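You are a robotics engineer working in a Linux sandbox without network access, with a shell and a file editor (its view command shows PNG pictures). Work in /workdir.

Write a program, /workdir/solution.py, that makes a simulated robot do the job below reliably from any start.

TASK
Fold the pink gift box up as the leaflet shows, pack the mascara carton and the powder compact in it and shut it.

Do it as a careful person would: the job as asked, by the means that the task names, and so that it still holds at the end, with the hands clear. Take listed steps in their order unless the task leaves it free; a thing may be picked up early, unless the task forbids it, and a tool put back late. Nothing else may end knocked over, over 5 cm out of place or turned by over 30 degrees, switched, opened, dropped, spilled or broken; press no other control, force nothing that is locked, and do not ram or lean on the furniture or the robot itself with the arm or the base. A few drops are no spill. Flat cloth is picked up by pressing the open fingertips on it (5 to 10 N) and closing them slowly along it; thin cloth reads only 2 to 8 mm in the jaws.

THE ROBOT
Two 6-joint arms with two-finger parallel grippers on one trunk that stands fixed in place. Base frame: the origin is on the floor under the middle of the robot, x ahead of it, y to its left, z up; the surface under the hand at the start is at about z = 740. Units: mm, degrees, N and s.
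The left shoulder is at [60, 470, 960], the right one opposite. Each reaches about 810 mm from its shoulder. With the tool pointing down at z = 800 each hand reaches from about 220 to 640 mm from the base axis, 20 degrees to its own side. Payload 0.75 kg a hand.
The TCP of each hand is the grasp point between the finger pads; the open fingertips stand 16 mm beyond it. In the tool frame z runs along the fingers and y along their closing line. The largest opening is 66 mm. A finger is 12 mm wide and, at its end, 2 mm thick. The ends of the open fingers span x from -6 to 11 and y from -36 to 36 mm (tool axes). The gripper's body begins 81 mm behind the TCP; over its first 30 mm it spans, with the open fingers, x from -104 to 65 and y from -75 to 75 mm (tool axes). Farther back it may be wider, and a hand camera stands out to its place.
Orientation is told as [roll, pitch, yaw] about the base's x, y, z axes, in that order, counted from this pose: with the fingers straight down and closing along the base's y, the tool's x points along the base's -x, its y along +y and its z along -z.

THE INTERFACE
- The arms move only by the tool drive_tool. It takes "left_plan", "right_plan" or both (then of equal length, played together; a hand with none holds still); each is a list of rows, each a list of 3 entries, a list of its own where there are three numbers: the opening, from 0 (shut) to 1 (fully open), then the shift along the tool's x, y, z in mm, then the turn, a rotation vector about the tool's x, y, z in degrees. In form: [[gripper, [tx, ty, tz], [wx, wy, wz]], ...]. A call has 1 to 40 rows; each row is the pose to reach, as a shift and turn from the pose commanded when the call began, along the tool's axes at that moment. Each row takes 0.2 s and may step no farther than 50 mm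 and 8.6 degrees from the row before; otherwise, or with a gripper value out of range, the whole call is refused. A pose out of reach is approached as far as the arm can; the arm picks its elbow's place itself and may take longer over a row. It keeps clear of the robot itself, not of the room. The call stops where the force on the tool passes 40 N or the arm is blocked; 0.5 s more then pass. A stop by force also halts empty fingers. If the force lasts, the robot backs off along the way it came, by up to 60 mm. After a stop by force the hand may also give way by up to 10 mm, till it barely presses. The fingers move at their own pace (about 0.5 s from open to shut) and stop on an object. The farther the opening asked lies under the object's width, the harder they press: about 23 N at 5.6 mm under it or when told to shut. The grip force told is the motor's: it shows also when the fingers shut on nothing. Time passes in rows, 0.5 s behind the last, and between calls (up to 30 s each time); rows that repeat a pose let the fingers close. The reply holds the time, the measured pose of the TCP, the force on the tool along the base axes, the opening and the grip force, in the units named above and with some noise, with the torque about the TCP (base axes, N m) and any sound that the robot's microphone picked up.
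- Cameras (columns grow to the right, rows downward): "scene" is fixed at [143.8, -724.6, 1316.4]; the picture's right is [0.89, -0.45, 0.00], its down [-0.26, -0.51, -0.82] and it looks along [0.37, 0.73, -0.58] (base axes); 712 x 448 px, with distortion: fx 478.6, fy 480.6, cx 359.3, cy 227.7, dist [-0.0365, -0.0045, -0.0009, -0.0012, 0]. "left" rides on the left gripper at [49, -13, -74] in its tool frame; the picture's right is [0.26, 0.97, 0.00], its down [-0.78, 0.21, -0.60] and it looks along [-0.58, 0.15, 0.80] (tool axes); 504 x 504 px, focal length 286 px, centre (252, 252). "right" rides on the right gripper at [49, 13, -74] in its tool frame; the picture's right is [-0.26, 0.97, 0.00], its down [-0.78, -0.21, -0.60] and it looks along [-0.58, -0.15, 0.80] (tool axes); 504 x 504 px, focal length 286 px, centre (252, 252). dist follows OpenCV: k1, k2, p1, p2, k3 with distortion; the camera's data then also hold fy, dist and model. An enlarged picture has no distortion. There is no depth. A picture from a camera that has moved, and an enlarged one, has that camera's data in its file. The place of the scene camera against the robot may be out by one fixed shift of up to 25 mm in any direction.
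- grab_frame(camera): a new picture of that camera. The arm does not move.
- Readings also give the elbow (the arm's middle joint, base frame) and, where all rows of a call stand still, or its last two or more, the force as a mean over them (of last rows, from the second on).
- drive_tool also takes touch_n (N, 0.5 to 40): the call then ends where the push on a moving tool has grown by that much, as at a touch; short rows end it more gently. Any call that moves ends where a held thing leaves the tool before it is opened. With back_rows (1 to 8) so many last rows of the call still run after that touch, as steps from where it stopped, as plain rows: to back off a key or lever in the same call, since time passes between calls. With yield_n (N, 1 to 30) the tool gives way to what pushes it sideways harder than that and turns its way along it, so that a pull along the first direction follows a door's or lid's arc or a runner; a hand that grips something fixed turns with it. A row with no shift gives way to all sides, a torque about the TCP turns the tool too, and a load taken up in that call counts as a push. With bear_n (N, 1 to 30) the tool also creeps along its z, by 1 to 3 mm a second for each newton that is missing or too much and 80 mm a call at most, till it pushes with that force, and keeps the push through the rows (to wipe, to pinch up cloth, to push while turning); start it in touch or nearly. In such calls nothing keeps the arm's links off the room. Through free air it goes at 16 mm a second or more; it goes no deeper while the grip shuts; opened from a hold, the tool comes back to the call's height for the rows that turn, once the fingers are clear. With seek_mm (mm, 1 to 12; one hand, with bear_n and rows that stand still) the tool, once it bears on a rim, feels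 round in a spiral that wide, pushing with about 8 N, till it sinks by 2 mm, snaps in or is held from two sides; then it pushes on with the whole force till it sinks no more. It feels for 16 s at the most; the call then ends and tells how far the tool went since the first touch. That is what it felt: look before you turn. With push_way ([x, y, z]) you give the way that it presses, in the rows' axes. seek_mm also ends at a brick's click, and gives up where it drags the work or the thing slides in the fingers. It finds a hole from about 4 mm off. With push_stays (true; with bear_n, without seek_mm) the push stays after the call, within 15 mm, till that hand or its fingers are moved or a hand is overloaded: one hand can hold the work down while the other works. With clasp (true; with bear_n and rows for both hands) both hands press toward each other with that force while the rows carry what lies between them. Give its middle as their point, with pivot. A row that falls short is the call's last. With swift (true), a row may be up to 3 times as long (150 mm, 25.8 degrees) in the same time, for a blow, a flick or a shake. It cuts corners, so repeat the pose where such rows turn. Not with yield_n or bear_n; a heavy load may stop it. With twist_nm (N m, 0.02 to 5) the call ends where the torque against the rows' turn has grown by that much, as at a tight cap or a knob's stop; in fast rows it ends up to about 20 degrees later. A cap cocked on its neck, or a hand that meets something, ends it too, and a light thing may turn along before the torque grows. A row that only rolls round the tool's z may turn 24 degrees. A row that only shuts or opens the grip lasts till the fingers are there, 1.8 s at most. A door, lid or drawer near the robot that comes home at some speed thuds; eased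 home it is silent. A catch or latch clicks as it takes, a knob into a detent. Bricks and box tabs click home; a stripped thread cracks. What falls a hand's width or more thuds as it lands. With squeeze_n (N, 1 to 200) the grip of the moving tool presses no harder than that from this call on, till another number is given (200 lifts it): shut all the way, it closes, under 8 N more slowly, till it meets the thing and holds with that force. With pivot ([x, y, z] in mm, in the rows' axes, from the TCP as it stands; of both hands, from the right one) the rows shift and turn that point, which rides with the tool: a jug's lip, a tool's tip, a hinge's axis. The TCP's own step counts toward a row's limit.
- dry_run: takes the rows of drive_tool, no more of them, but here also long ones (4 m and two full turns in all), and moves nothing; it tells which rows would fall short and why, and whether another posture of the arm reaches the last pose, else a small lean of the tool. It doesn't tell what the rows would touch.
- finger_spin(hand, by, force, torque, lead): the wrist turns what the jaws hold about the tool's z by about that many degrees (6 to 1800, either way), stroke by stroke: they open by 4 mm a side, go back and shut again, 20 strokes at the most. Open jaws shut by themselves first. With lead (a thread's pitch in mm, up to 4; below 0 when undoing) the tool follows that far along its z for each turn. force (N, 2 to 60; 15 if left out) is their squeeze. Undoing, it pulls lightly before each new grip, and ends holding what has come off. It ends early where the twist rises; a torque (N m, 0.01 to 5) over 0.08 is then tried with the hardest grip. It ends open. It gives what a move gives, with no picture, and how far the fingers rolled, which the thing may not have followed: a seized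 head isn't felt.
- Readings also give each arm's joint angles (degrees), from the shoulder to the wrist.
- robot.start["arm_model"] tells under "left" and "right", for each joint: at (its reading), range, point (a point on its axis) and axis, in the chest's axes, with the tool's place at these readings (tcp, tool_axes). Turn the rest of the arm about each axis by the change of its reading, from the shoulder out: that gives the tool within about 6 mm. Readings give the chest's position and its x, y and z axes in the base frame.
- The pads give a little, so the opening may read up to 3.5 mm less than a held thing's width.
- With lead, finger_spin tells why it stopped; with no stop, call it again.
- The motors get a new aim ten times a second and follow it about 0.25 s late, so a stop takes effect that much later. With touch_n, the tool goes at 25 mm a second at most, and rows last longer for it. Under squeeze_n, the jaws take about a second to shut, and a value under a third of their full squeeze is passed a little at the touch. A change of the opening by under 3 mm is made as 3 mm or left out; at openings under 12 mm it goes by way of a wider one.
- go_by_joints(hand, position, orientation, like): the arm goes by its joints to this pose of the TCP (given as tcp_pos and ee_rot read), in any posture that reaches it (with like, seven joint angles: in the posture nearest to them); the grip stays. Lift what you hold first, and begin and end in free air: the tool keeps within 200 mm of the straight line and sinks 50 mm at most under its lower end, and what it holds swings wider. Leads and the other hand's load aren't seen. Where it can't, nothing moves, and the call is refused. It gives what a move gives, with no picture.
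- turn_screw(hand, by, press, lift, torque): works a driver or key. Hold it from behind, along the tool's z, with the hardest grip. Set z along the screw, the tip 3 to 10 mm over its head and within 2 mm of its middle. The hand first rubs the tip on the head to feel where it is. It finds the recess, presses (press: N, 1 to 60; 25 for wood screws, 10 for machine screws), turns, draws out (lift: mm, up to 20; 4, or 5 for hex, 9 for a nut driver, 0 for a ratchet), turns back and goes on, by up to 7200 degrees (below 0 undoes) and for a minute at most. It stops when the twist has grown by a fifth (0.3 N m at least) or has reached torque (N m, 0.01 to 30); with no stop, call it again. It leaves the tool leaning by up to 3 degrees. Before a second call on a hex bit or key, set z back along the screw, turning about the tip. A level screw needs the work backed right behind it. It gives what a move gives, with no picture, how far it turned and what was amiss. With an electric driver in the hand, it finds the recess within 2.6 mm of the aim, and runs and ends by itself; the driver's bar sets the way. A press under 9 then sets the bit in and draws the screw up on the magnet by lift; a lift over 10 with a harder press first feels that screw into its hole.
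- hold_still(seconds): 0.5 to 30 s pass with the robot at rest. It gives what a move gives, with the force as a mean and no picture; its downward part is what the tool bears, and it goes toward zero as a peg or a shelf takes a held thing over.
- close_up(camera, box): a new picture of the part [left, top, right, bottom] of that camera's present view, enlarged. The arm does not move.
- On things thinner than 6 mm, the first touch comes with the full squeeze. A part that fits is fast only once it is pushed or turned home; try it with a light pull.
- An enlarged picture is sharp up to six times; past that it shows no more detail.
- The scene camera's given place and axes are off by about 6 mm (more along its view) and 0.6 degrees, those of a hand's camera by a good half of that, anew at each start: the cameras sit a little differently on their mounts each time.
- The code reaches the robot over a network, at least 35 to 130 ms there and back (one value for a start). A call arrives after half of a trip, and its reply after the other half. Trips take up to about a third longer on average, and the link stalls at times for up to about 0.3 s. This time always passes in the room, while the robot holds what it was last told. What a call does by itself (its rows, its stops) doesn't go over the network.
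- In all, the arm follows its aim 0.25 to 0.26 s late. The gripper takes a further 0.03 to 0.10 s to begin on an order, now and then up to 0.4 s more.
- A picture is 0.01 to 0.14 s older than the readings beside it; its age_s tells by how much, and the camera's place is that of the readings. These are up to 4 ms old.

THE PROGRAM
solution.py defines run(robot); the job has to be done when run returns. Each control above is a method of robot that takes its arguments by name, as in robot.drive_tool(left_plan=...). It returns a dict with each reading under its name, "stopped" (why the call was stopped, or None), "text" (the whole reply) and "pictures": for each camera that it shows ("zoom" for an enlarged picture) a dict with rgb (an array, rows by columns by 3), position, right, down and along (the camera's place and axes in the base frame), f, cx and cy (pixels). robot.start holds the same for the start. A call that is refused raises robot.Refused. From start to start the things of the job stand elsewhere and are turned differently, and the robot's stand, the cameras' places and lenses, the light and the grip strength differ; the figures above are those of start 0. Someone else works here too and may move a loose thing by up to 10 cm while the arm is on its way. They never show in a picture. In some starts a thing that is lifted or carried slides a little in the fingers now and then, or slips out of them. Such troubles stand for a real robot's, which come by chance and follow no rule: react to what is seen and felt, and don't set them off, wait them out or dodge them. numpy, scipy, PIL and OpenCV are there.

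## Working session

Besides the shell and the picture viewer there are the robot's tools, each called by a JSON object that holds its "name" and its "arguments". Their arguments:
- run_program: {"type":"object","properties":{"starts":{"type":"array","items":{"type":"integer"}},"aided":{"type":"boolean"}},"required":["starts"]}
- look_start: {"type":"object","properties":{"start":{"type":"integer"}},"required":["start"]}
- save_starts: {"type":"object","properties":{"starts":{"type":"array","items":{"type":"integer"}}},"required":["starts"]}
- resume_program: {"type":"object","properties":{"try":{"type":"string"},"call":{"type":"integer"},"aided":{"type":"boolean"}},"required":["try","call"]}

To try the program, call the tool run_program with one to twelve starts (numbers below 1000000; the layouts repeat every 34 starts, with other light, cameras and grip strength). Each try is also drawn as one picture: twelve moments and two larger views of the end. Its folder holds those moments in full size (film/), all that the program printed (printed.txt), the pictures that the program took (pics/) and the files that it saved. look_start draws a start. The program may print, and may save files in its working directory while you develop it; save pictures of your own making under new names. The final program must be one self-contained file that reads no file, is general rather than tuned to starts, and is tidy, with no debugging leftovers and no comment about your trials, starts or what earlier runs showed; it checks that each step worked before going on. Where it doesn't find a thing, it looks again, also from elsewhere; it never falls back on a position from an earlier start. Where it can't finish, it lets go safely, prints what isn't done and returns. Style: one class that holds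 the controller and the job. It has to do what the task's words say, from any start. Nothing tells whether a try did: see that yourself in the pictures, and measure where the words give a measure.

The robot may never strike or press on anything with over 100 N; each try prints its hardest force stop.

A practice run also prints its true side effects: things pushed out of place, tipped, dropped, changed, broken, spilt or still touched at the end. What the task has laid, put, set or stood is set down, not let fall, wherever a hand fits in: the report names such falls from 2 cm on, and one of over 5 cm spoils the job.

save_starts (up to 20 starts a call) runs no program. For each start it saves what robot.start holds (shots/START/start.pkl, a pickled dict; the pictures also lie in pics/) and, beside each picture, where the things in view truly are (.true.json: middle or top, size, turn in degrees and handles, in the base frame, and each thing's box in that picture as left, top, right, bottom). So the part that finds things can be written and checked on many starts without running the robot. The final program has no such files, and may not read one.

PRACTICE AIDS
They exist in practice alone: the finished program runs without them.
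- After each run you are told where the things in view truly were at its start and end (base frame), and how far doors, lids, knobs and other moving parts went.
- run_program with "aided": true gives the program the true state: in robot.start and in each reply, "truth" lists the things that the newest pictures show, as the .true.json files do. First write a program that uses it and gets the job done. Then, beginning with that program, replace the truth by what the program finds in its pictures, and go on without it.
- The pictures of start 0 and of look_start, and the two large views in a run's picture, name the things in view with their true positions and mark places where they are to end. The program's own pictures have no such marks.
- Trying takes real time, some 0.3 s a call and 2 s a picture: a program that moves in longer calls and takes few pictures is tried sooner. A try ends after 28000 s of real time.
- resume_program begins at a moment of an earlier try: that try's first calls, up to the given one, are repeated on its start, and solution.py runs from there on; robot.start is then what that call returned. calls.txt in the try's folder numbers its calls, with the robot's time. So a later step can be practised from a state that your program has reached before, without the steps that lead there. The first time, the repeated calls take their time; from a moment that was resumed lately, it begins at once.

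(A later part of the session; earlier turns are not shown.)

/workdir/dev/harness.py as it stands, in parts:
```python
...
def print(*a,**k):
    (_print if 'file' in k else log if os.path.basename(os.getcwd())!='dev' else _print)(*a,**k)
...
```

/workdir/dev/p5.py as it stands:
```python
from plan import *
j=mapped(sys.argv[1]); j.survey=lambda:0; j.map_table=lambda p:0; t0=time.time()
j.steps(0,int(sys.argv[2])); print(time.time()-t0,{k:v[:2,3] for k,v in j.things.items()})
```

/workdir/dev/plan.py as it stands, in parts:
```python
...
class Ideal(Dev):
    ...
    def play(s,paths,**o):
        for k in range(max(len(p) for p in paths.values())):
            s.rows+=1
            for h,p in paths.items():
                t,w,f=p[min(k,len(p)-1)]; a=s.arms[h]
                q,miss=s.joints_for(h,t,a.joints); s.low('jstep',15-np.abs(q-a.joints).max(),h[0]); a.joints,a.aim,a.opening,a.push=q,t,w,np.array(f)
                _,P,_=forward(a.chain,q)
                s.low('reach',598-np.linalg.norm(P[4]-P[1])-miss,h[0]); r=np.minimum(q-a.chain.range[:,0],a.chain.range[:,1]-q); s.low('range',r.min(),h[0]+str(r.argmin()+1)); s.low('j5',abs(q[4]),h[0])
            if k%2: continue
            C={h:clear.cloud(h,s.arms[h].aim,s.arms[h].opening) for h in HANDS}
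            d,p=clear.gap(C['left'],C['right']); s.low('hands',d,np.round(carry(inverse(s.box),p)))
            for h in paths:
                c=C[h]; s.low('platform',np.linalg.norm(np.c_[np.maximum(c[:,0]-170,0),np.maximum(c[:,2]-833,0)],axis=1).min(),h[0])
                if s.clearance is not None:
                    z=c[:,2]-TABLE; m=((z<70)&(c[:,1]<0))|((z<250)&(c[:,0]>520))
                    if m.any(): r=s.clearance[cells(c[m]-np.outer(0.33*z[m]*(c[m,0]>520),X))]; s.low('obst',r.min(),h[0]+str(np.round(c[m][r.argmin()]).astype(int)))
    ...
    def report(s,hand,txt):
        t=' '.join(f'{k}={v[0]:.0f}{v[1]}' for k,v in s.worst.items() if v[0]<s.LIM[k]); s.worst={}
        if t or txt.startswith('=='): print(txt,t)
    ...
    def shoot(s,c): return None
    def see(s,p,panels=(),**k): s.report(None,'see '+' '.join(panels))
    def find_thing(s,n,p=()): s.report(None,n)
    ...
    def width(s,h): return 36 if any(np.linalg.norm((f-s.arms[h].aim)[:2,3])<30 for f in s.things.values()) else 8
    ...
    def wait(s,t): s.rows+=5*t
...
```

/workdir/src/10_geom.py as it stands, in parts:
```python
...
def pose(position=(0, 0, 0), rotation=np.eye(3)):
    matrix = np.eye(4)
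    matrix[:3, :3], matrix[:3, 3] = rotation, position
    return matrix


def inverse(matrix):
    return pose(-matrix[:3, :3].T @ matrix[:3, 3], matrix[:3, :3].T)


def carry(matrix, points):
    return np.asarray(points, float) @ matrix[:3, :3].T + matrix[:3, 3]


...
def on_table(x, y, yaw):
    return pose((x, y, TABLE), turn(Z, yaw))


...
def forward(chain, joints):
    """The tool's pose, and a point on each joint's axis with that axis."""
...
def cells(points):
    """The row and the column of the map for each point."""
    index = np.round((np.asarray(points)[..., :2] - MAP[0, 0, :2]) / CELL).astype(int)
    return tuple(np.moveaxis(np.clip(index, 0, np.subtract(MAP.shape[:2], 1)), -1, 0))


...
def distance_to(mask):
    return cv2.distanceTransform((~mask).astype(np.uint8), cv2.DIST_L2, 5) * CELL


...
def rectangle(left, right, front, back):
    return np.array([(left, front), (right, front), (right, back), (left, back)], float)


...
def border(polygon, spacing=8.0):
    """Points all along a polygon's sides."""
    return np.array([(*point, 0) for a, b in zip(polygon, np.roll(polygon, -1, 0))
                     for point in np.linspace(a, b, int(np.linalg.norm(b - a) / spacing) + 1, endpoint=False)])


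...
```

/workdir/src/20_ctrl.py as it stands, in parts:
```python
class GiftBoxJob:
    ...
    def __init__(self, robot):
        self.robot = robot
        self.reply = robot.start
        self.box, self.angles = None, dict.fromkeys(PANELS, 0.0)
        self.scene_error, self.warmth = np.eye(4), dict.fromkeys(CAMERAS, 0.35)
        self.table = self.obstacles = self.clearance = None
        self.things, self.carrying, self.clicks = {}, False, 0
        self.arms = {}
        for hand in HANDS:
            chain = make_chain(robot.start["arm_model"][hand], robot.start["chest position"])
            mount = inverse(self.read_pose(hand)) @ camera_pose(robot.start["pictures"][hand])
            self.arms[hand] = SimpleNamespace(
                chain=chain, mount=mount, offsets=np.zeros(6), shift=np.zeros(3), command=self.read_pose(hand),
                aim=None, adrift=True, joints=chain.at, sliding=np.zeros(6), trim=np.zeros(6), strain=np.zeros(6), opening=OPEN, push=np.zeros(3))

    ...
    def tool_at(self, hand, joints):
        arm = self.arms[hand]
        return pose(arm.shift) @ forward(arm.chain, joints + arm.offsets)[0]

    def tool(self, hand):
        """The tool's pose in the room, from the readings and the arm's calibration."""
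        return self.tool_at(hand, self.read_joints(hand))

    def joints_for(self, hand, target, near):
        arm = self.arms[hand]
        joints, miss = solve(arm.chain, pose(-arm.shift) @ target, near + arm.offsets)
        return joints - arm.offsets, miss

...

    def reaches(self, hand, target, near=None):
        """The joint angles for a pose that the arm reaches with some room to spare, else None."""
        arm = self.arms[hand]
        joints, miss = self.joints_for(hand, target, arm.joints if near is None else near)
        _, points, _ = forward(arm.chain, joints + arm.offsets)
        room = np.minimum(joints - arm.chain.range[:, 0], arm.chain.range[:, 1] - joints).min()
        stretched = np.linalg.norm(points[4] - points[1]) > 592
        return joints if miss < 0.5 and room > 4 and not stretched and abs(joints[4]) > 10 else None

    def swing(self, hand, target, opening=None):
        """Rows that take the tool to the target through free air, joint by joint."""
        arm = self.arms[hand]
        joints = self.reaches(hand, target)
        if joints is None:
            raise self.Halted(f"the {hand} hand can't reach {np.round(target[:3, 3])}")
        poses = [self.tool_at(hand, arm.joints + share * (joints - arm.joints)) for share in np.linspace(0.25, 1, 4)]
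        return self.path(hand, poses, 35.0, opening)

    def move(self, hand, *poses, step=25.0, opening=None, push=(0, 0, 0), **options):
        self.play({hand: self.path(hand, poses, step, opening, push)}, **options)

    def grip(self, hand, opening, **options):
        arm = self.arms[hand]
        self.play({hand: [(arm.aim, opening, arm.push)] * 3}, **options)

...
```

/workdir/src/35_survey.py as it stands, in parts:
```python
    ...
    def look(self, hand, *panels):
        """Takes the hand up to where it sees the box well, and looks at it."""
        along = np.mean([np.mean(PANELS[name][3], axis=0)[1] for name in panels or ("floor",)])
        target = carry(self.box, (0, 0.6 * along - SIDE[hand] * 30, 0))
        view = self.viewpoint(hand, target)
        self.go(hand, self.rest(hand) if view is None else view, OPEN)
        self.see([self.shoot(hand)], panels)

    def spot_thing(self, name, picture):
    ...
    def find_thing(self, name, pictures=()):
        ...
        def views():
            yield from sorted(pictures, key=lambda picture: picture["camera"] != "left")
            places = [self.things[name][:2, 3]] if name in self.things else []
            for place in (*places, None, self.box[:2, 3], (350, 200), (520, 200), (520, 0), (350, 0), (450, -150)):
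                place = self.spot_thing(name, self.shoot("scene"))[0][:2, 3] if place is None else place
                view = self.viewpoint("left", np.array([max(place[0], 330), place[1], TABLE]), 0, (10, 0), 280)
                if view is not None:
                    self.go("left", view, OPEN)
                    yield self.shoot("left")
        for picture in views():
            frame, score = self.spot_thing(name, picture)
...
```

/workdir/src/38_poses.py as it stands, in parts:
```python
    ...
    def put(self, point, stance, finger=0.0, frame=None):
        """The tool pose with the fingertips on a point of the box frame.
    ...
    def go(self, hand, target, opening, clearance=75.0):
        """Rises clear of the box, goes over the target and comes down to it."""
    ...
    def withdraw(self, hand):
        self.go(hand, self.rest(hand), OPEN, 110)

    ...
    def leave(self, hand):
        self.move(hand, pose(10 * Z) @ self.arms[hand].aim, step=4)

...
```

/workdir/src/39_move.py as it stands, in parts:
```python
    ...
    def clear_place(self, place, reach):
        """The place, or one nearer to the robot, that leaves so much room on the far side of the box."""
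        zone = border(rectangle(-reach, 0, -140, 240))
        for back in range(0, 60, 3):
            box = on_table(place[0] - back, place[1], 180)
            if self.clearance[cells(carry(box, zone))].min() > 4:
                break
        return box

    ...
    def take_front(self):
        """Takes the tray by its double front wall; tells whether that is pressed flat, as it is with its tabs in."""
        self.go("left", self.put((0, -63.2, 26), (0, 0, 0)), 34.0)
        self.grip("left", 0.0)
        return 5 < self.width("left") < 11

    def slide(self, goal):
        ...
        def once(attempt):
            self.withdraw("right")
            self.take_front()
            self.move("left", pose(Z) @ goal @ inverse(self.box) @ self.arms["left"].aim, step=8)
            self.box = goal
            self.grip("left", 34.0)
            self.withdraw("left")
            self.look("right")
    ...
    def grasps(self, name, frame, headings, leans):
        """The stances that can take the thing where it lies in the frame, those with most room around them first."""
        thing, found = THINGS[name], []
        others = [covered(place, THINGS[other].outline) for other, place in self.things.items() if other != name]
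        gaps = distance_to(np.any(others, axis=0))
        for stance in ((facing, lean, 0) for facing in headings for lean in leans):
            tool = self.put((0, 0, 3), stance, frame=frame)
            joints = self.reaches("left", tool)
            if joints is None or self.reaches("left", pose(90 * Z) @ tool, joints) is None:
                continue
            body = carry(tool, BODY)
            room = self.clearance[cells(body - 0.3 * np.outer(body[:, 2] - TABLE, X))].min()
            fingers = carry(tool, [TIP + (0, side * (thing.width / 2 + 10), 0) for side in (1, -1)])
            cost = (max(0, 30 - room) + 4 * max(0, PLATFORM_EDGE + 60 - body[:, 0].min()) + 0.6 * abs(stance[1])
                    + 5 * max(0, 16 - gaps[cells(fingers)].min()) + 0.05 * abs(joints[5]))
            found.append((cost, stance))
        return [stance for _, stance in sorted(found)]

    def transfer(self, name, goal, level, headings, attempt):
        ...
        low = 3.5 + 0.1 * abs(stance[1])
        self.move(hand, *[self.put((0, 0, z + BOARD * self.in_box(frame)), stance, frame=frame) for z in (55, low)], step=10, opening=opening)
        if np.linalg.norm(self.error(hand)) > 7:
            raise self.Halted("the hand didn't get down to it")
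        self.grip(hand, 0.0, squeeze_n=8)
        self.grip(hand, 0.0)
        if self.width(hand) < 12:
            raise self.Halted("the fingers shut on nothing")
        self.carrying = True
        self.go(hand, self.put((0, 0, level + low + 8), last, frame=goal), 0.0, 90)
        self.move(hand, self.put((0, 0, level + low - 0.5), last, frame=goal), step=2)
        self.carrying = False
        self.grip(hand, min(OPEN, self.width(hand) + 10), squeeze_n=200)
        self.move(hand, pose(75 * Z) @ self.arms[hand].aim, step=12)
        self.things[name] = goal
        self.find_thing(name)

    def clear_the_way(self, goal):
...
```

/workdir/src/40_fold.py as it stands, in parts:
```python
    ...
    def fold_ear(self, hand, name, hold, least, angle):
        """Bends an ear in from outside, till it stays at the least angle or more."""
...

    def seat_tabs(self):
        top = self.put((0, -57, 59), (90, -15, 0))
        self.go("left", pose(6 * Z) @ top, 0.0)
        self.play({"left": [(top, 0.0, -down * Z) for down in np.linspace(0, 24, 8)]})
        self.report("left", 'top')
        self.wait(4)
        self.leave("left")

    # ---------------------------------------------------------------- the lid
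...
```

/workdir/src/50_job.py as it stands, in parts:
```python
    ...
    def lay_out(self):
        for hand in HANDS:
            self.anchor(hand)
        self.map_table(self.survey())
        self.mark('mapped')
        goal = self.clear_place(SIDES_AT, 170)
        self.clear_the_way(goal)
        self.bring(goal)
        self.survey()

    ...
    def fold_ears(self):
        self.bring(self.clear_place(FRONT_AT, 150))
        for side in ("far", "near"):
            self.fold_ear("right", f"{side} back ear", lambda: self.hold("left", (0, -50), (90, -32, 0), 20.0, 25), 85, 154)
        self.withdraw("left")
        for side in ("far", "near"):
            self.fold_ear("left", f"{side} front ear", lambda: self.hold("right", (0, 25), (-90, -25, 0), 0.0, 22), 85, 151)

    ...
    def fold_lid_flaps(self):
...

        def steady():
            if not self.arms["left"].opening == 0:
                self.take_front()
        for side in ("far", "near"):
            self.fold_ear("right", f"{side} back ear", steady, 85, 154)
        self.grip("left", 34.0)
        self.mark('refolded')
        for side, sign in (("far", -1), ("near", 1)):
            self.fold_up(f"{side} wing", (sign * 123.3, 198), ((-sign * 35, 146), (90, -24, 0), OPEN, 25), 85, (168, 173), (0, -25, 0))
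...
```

```bash
cd /workdir; python3 - <<'E'
def sub(f,a,b,n=1):
    s=open(f).read(); assert a in s,(f,a); open(f,'w').write(s.replace(a,b))
sub('src/20_ctrl.py',"aim=None, adrift=True,","aim=None, adrift=True, watching=False,")
sub('src/38_poses.py','''        arm = self.arms[hand]

        def rise(place):''','''        arm = self.arms[hand]
        arm.watching = False
        for other in HANDS:
            if self.arms[other].watching:
                self.withdraw(other)

        def rise(place):''')
sub('src/35_survey.py','''        self.see([self.shoot(hand)], panels)
''','''        self.arms[hand].watching = True
        self.see([self.shoot(hand)], panels)
''')
sub('src/35_survey.py','''                    self.go("left", view, OPEN)
''','''                    self.go("left", view, OPEN)
                    self.arms["left"].watching = True
''')
sub('src/39_move.py','pose(90 * Z) @ tool, joints','pose(105 * Z) @ tool, joints')
sub('src/39_move.py','''            self.withdraw("right")
            self.take_front()''','''            self.take_front()''')
sub('src/39_move.py','''        self.carrying = True
        self.go(hand, self.put((0, 0, level + low + 8), last, frame=goal), 0.0, 90)
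        self.move(hand, self.put((0, 0, level + low - 0.5), last, frame=goal), step=2)
        self.carrying = False
        self.grip(hand, min(OPEN, self.width(hand) + 10), squeeze_n=200)
        self.move(hand, pose(75 * Z) @ self.arms[hand].aim, step=12)
        self.things[name] = goal
        self.find_thing(name)
''','''        self.carrying, source = True, self.arms[hand].aim
        try:
            self.set_down(self.put((0, 0, level + low - 0.5), last, frame=goal))
            self.things[name] = goal
        except self.Halted as reason:
            print(f"the {name} wasn't set down: {reason}")
            self.grip(hand, 0.0)
            if self.width(hand) > 12:
                self.set_down(source)
        self.carrying = False
        self.grip(hand, OPEN, squeeze_n=200)
        self.find_thing(name)

    def set_down(self, target):
        self.go("left", pose(9 * Z) @ target, 0.0, 90)
        self.move("left", target, step=2)
        self.carrying = False
        self.grip("left", min(OPEN, self.width("left") + 10))
        self.move("left", pose(75 * Z) @ target, step=12)
''')
sub('src/40_fold.py','''    def seat_tabs(self):
        top = self.put((0, -57, 59), (90, -15, 0))
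        self.go("left", pose(6 * Z) @ top, 0.0)
        self.play({"left": [(top, 0.0, -down * Z) for down in np.linspace(0, 24, 8)]})
        self.report("left", 'top')
        self.wait(4)
        self.leave("left")
''','''    def press_front(self, force):
        """Presses on top of the double front wall, unless the left hand does so already."""
        if not self.arms["left"].push.any():
            top = self.put((0, -57, 59), (90, -15, 0))
            self.go("left", pose(6 * Z) @ top, 0.0)
            self.play({"left": [(top, 0.0, -down * Z) for down in np.linspace(0, force, 8)]})

    def seat_tabs(self):
        self.press_front(24)
        self.report("left", 'top')
        self.wait(4)
        self.leave("left")
''')
sub('src/50_job.py','''
        def steady():
            if not self.arms["left"].opening == 0:
                self.take_front()
        for side in ("far", "near"):
            self.fold_ear("right", f"{side} back ear", steady, 85, 154)
        self.grip("left", 34.0)
''','''        for side in ("far", "near"):
            self.fold_ear("right", f"{side} back ear", lambda: self.press_front(18), 85, 154)
''')
sub('dev/plan.py',"axis=1).min(),h[0])\n                if","axis=1).min(),h[0]+str(np.round(carry(inverse(s.box)@s.arms[h].aim,TIP)).astype(int))+str(q.round()))\n                if")
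E
cd dev; python3 p5.py 038_start26 9 | grep -v '^near\|^drag'
```

```text
== mapped 0 
the mascara carton wasn't set down: the left hand can't reach [546. 106. 846.]
mascara carton reach=11l range=7l2
mascara carton reach=11l range=7l2 obst=-18l[533 183 932]
the powder compact wasn't set down: the left hand can't reach [603. 132. 846.]
powder compact obst=-18l[533 183 932]
powder compact range=8l2 obst=-108l[555 279 932]
see  range=7l2 platform=41l[ 198 -212    5][ 58.  38. 100.  36.  23. 118.] obst=-86l[543 255 919]
== lay_out 554 
see far side obst=12r[ 582 -121  823]
over range=6r2 hands=28[-33. -39. 104.] obst=8r[ 590 -121  837]
see far side hands=28[-33. -39. 104.]
see near side platform=38r[109  50   3][ 58.  31. 109.  -7.  38. 153.]
over platform=31r[110  50  21][ 60.  27. 112. -14.  37. 161.]
== fold_sides 986 
over platform=28r[115 103  19][ 48.  22. 127.  51.  20.  91.]
over hands=17[-46.  -1. 123.] obst=-60l[520 235 980]
see far front ear far side hands=17[-46.  -1. 123.]
over hands=20[ 23.   0. 124.] platform=28l[ 115 -103   19][ 56.  29. 113.  35.  22. 115.]
see near front ear near side hands=20[ 23.   0. 124.]
== fold_ears 1601 
wall up hands=25[-13. -23.  99.]
== wall 1716 
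== rolled 1852 
== fold_front 1907 
over platform=37r[49 29 25][ 63.  44.  82.  18.  35. 140.]
see near back ear near side platform=35r[51 26 25][ 64.  44.  81.  18.  35. 141.]
== refolded 2201 
see far wing hands=19[  2. 163. 119.]
over hands=23[  2. 165. 113.]
see far wing hands=21[  2. 168. 107.]
see near wing hands=19[ 40. 128. 110.] platform=0r[ 95 198   9][ 66.  29. 111.  -7.  38. 162.]
over range=3r6 j5=9r hands=25[-28. 165. 113.] platform=0r[ 98 198  39][ 69.  24. 112. -13.  41. 168.]
see near wing jstep=-8r j5=9r hands=24[-28. 165. 113.] platform=11r[ 62 200  38][ 59.  20. 124.   3.  15. 148.]
== wings 2532 
see flap hands=18[-33. 165. 113.]
over hands=12[ -6. 171. 101.]
see flap hands=12[ -6. 171. 101.]
== fold_lid_flaps 2664 
mascara carton range=7l2 obst=-18l[533 183 932]
powder compact reach=11l range=6l2 obst=-38l[544 207 919]
== pack_both 2839 
== raised 3084 
== shut 3278 
DONE 0.0 {}
23.282149076461792 {'mascara carton': array([331.,  57.]), 'powder compact': array([331., 106.])}
```

```bash
cd /workdir; cat > dev/ed.py <<'E'
def sub(f,a,b):
    f='/workdir/'+f; s=open(f).read(); assert s.count(a)>=1,(f,a); open(f,'w').write(s.replace(a,b))
def between(f,a,b,new):
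    f='/workdir/'+f; s=open(f).read(); i=s.index(a); j=s.index(b,i) if b else len(s); open(f,'w').write(s[:i]+new+s[j:])
E
cd dev; python3 - <<'E'
from ed import *
between('src/20_ctrl.py','    def reaches','    def swing','''    def reaches(self, hand, target):
        """The joint angles for a pose that the arm reaches with some room to spare, else None."""
        arm = self.arms[hand]
        for near in (arm.joints, arm.joints * (1, 1, 1, 0, 1, 0)):
            joints, miss = self.joints_for(hand, target, near)
            _, points, _ = forward(arm.chain, joints + arm.offsets)
            room = np.minimum(joints - arm.chain.range[:, 0], arm.chain.range[:, 1] - joints).min()
            if miss < 0.5 and room > 4 and np.linalg.norm(points[4] - points[1]) < 592 and abs(joints[4]) > 10:
                return joints
        return None

''')
sub('src/39_move.py','pose(105 * Z) @ tool, joints)','pose(105 * Z) @ tool)')
between('src/39_move.py','        zone = border(rectangle(-reach','        return box','''        zone, inland = border(rectangle(-reach, 0, -140, 240)), distance_to(~self.table) > 15
        for back in range(0, 60, 3):
            box = on_table(place[0] - back, place[1], 180)
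            if not ((self.clearance < 4) & inland)[cells(carry(box, zone))].any():
                break
''')
sub('src/50_job.py','SIDES_AT, 170','SIDES_AT, 176')
E
for s in 26 22; do (python3 p5.py 038_start$s 9 > /tmp/o$s.txt &) ; done; sleep 32; for s in 15 12; do (python3 p5.py 038_start$s 0 > /tmp/o$s.txt &) ; done; sleep 20; grep -v '^over\|^see' /tmp/o26.txt; grep 'wing' /tmp/o26.txt; grep -v '^over\|^see [fn]' /tmp/o22.txt; cat /tmp/o15.txt /tmp/o12.txt
```

```text
== mapped 0 
near mascara carton 1 [0. 0.] 0.0 (180, -12, 0) (180, -12, 0)
mascara carton reach=9l range=7l2 obst=-67l[544 235 952]
near powder compact 1 [0. 0.] 0 (30, -22, 0) (0, -22, 0)
powder compact range=7l2 obst=-66l[537 234 938]
drag {'l': (108, -95), 'r': (0, 95)} 402,-260,161 > 390,-104,177
drag {'l': (0, -40), 'r': (0, 160)} 390,-104,177 > 388,-80,180
== lay_out 467 
drag {'l': (0, -40), 'r': (0, 160)} 388,-80,180 > 400,-80,180
== fold_sides 900 
drag {'l': (0, -40), 'r': (0, 160)} 400,-80,180 > 388,-40,180
== fold_ears 1515 
wall up hands=25[-13. -23.  99.]
== wall 1630 
== rolled 1766 
== fold_front 1821 
== refolded 2112 
== wings 2443 
== fold_lid_flaps 2575 
near mascara carton 1 [0. 0.] 0.0 (0, 12, 0) (0, 12, 0)
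mascara carton range=7l2 obst=-18l[552 183 989]
near powder compact 1 [0. 0.] 0 (180, 22, 0) (90, 22, 0)
powder compact reach=11l range=6l2 obst=-38l[544 207 919]
== pack_both 2745 
== raised 2988 
== shut 3182 
DONE 0.0 {}
24.428247690200806 {'mascara carton': array([388.,  57.]), 'powder compact': array([388., 106.])}
see far wing hands=19[  2. 163. 119.]
see far wing hands=21[  2. 168. 107.]
see near wing hands=19[ 40. 128. 110.] platform=39r[ 95 198   3][ 59.  33. 105.  -7.  40. 154.]
see near wing jstep=-0r hands=24[-28. 165. 113.]
== wings 2443 
== mapped 0 
drag {'l': (-55, -40), 'r': (-55, 160)} 247,44,187 > 388,-80,180
see  obst=8r[ 419 -389  806]
== lay_out 138 
drag {'l': (0, -40), 'r': (0, 160)} 388,-80,180 > 400,-80,180
see  obst=8r[ 406 -386  808]
== fold_sides 571 
drag {'l': (0, -40), 'r': (0, 160)} 400,-80,180 > 388,-40,180
see  obst=8r[ 406 -386  808]
== fold_ears 1186 
wall up hands=25[-13. -23.  99.]
== wall 1301 
== rolled 1437 
== fold_front 1492 
== refolded 1783 
== wings 2114 
== fold_lid_flaps 2246 
near mascara carton 1 [0. 0.] 0.0 (0, 0, 0) (0, 0, 0)
near powder compact 1 [0. 0.] 0 (30, -12, 0) (270, -12, 0)
== pack_both 2398 
upright obst=-16r[ 412 -410  808]
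== raised 2640 
== shut 2834 
DONE 0.0 {}
15.13738751411438 {'mascara carton': array([388.,  57.]), 'powder compact': array([388., 106.])}
== mapped 0 
near mascara carton 1 [0. 0.] 0.0 (0, 0, 0) (0, 0, 0)
mascara carton obst=12l[521 210 947]
near powder compact 1 [0. 0.] 0 (150, 12, 0) (180, 12, 0)
powder compact obst=-36l[597 255 936]
drag {'r': (0, 30)} 503,-239,146 > 430,-89,146
see  obst=-36l[603 255 949]
drag {'l': (0, -95), 'r': (0, 95)} 430,-89,146 > 400,-80,180
== lay_out 389 
DONE 0.0 {}
8.070872068405151 {'mascara carton': array([532., 152.]), 'powder compact': array([600., 180.])}
== mapped 0 
near powder compact 1 [0. 0.] 0 (300, 0, 0) (120, 0, 0)
drag {'l': (0, 95), 'r': (55, -95)} 430,-115,347 > 356,-110,302
see  range=8l2
drag {'l': (-108, 95), 'r': (55, 30)} 356,-110,302 > 349,-89,257
drag {'l': (0, -40), 'r': (108, 95)} 349,-89,257 > 372,-75,213
drag {'l': (0, -40), 'r': (0, 160)} 372,-75,213 > 400,-80,180
== lay_out 605 
DONE 0.0 {}
6.558433532714844 {'mascara carton': array([589., 249.]), 'powder compact': array([308., 224.])}
```

```bash
cd /workdir && ls && wc -l src/*.py dev/*.py && cat src/00_head.py src/05_box.py src/06_panels.py
```

```text
dev
geo.py
mont.py
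ov.py
pics
rect.py
runs
shots
solution.py
src
src_old037
start0
    34 src/00_head.py
    12 src/05_box.py
    37 src/06_panels.py
   243 src/10_geom.py
   166 src/20_ctrl.py
   158 src/30_calib.py
   140 src/35_survey.py
    83 src/38_poses.py
   201 src/39_move.py
   250 src/40_fold.py
    60 src/50_job.py
    12 dev/a1.py
    21 dev/a2.py
    16 dev/a3.py
    42 dev/a4.py
    31 dev/a5.py
    38 dev/a6.py
    33 dev/a7.py
    15 dev/a8.py
    21 dev/c1.py
    12 dev/c2.py
    20 dev/c3.py
    11 dev/c4.py
    14 dev/c5.py
    25 dev/clear.py
     4 dev/ed.py
    76 dev/harness.py
    41 dev/kin.py
    12 dev/p1.py
     7 dev/p2.py
     5 dev/p3.py
     5 dev/p4.py
     3 dev/p5.py
    58 dev/plan.py
    23 dev/t1.py
    16 dev/t2.py
    26 dev/t3.py
    27 dev/t4.py
    48 dev/vis0.py
  2046 total
"""Folds the pink gift box as its leaflet shows, packs the mascara carton and the compact, and shuts it.

Units are mm, degrees and N. Poses are 4 x 4 matrices. The box frame has its origin on the table under
the middle of the box's floor, x toward the right side wall, y toward the lid and z up.
"""
import re
from types import SimpleNamespace

import cv2
import numpy as np
from scipy.optimize import least_squares
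from scipy.spatial.transform import Rotation

X, Y, Z = np.eye(3)
DOWN = np.diag([-1.0, 1.0, -1.0])
HANDS = ("left", "right")
CAMERAS = ("scene", *HANDS)
SIDE = {"left": 1, "right": -1}
TABLE = 740.0
PLATFORM_EDGE = 170.0
CELL = 4.0
MAP = np.stack(np.meshgrid(np.arange(0, 860, CELL), np.arange(-720, 520, CELL), TABLE, indexing="ij"), -1)[:, :, 0]

# The arm: its six driven joints among the seven that are read, and its gripper.
JOINTS = [0, 1, 3, 4, 5, 6]
OPEN = 66.0
TIP = np.array([3.3, 0.0, 16.0])
FINGER_EDGES = np.array([[(13.8, 44.1, -10.0), (8.5, 33.5, 16.0)],
                         [(8.5, 33.0, 16.0), (-1.8, 33.0, 16.0)],
                         [(-1.8, 33.0, 16.0), (-11.4, 35.3, -15.9)]])
BODY = np.array([(-104, -24, -85), (-104, 24, -85), (-30, -75, -68), (-30, 75, -68), (30, -75, -68), (30, 75, -68),
                 (65, -33, -62), (65, 33, -62)])
STIFFNESS = np.array([3.0, 4.2, 4.6, 1.2, 3.0, 0.3])  # N m per degree

# The blank, lying flat: the right half of its outline, and the slot in that half of the floor.
BOARD = 3.0
HALF_OUTLINE = [(0, -181.4), (27.7, -181.4), (29.3, -184.4), (60.5, -184.4), (62, -181.4), (75.7, -181.4),
                (78.9, -122), (82.9, -122), (82.9, -72), (81.5, -66.5), (81.5, -63.3), (84.6, -63.3),
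                (84.6, -122.9), (124.6, -122.9), (134.5, -103), (134.5, -63.3), (136.4, -63.3), (136.4, 63.3),
                (134.5, 63.3), (134.5, 103), (124.6, 122.9), (84.6, 122.9), (84.6, 63.6), (81.4, 63.6),
                (81.4, 121.7), (77.3, 121.7), (77.3, 127.5), (85, 129.1), (95, 135.2), (105, 146.2),
                (114.7, 161.6), (123.3, 178), (123.3, 218.6), (77.1, 236.5), (77.1, 243.5), (71.8, 243.5),
                (60, 290), (0, 290)]
OUTLINE = np.array(HALF_OUTLINE + [(-x, y) for x, y in HALF_OUTLINE[-2:0:-1]])
SLOT = np.array([(26.2, -62), (26.2, -57.5), (62.8, -57.5), (62.8, -62)])


# Its panels: the panel each hangs on, a point on the crease, the way from there to the free edge, and the outline.
SIDE_SHAPE = [(81.5, -63.3), (136.4, -63.3), (136.4, 63.3), (81.5, 63.3)]
EAR_SHAPE = [(84.6, 63.3), (134.5, 63.3), (134.5, 103), (124.6, 122.9), (84.6, 122.9)]
WING_SHAPE = [(76.8, 127.5), (85, 129.1), (95, 135.2), (105, 146.2), (123.3, 178), (123.3, 218.6), (76.8, 236.5)]
PANELS = {
    "floor": (None, (0, 0), (0, 1), [(-81.5, -66.6), (81.5, -66.6), (81.5, 66.6), (-81.5, 66.6)]),
    "front wall": ("floor", (0, -66.6), (0, -1), [(-82.9, -121.6), (82.9, -121.6), (82.9, -66.6), (-82.9, -66.6)]),
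    "wall top": ("front wall", (0, -121.6), (0, -1), [(-78.6, -128.4), (78.6, -128.4), (78.9, -121.6), (-78.9, -121.6)]),
    "inner wall": ("wall top", (0, -128.4), (0, -1), [(-75.7, -181.4), (75.7, -181.4), (78.6, -128.4), (-78.6, -128.4)]),
    "back wall": ("floor", (0, 66.6), (0, 1), [(-81.4, 66.6), (81.4, 66.6), (81.4, 121.5), (-81.4, 121.5)]),
    "lid": ("back wall", (0, 121.5), (0, 1), [(-76.8, 121.5), (76.8, 121.5), (76.8, 244.5), (-76.8, 244.5)]),
    "flap": ("lid", (0, 244.5), (0, 1), [(-71.8, 244.5), (71.8, 244.5), (60, 290), (-60, 290)]),
}
for name, sign in (("near", 1), ("far", -1)):
    PANELS[f"{name} side"] = ("floor", (sign * 81.5, 0), (sign, 0), np.multiply(SIDE_SHAPE, (sign, 1)))
    PANELS[f"{name} front ear"] = (f"{name} side", (0, -63.3), (0, -1), np.multiply(EAR_SHAPE, (sign, -1)))
    PANELS[f"{name} back ear"] = (f"{name} side", (0, 63.3), (0, 1), np.multiply(EAR_SHAPE, (sign, 1)))
    PANELS[f"{name} wing"] = ("lid", (sign * 76.8, 0), (sign, 0), np.multiply(WING_SHAPE, (sign, 1)))
MIDDLE = np.array([0.0, 53.0, 0.0])

# The two things to pack: their outlines, their widths in the grip, and their places in the box.
THING_HEIGHT = 18.0
CIRCLE = [(28 * np.cos(angle), 28 * np.sin(angle)) for angle in np.radians(np.arange(0, 360, 15))]
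THINGS = {
    "mascara carton": SimpleNamespace(outline=np.array([(-52.5, -18), (52.5, -18), (52.5, 18), (-52.5, 18)]),
                                      round=False, width=36.0, spot=(0, 31), heading=0),
    "powder compact": SimpleNamespace(outline=np.array(CIRCLE), round=True, width=56.0, spot=(0, -18), heading=90),
}

# A crease keeps this share of the angle that it was held at. A finger gets under a panel from the angle AJAR on.
SET, AJAR = 0.59, 7.0
LIFT_PUSHES = (9, 11, 9, 13, 11, 13, 7, 15, 11, 13)

# Where the box has to lie, with its lid to the robot's right, so that both arms reach each stage of the work.
SIDES_AT, FRONT_AT, WINGS_AT, LID_AT = (400, -80), (388, -40), (388, 88), (385, -5)
```

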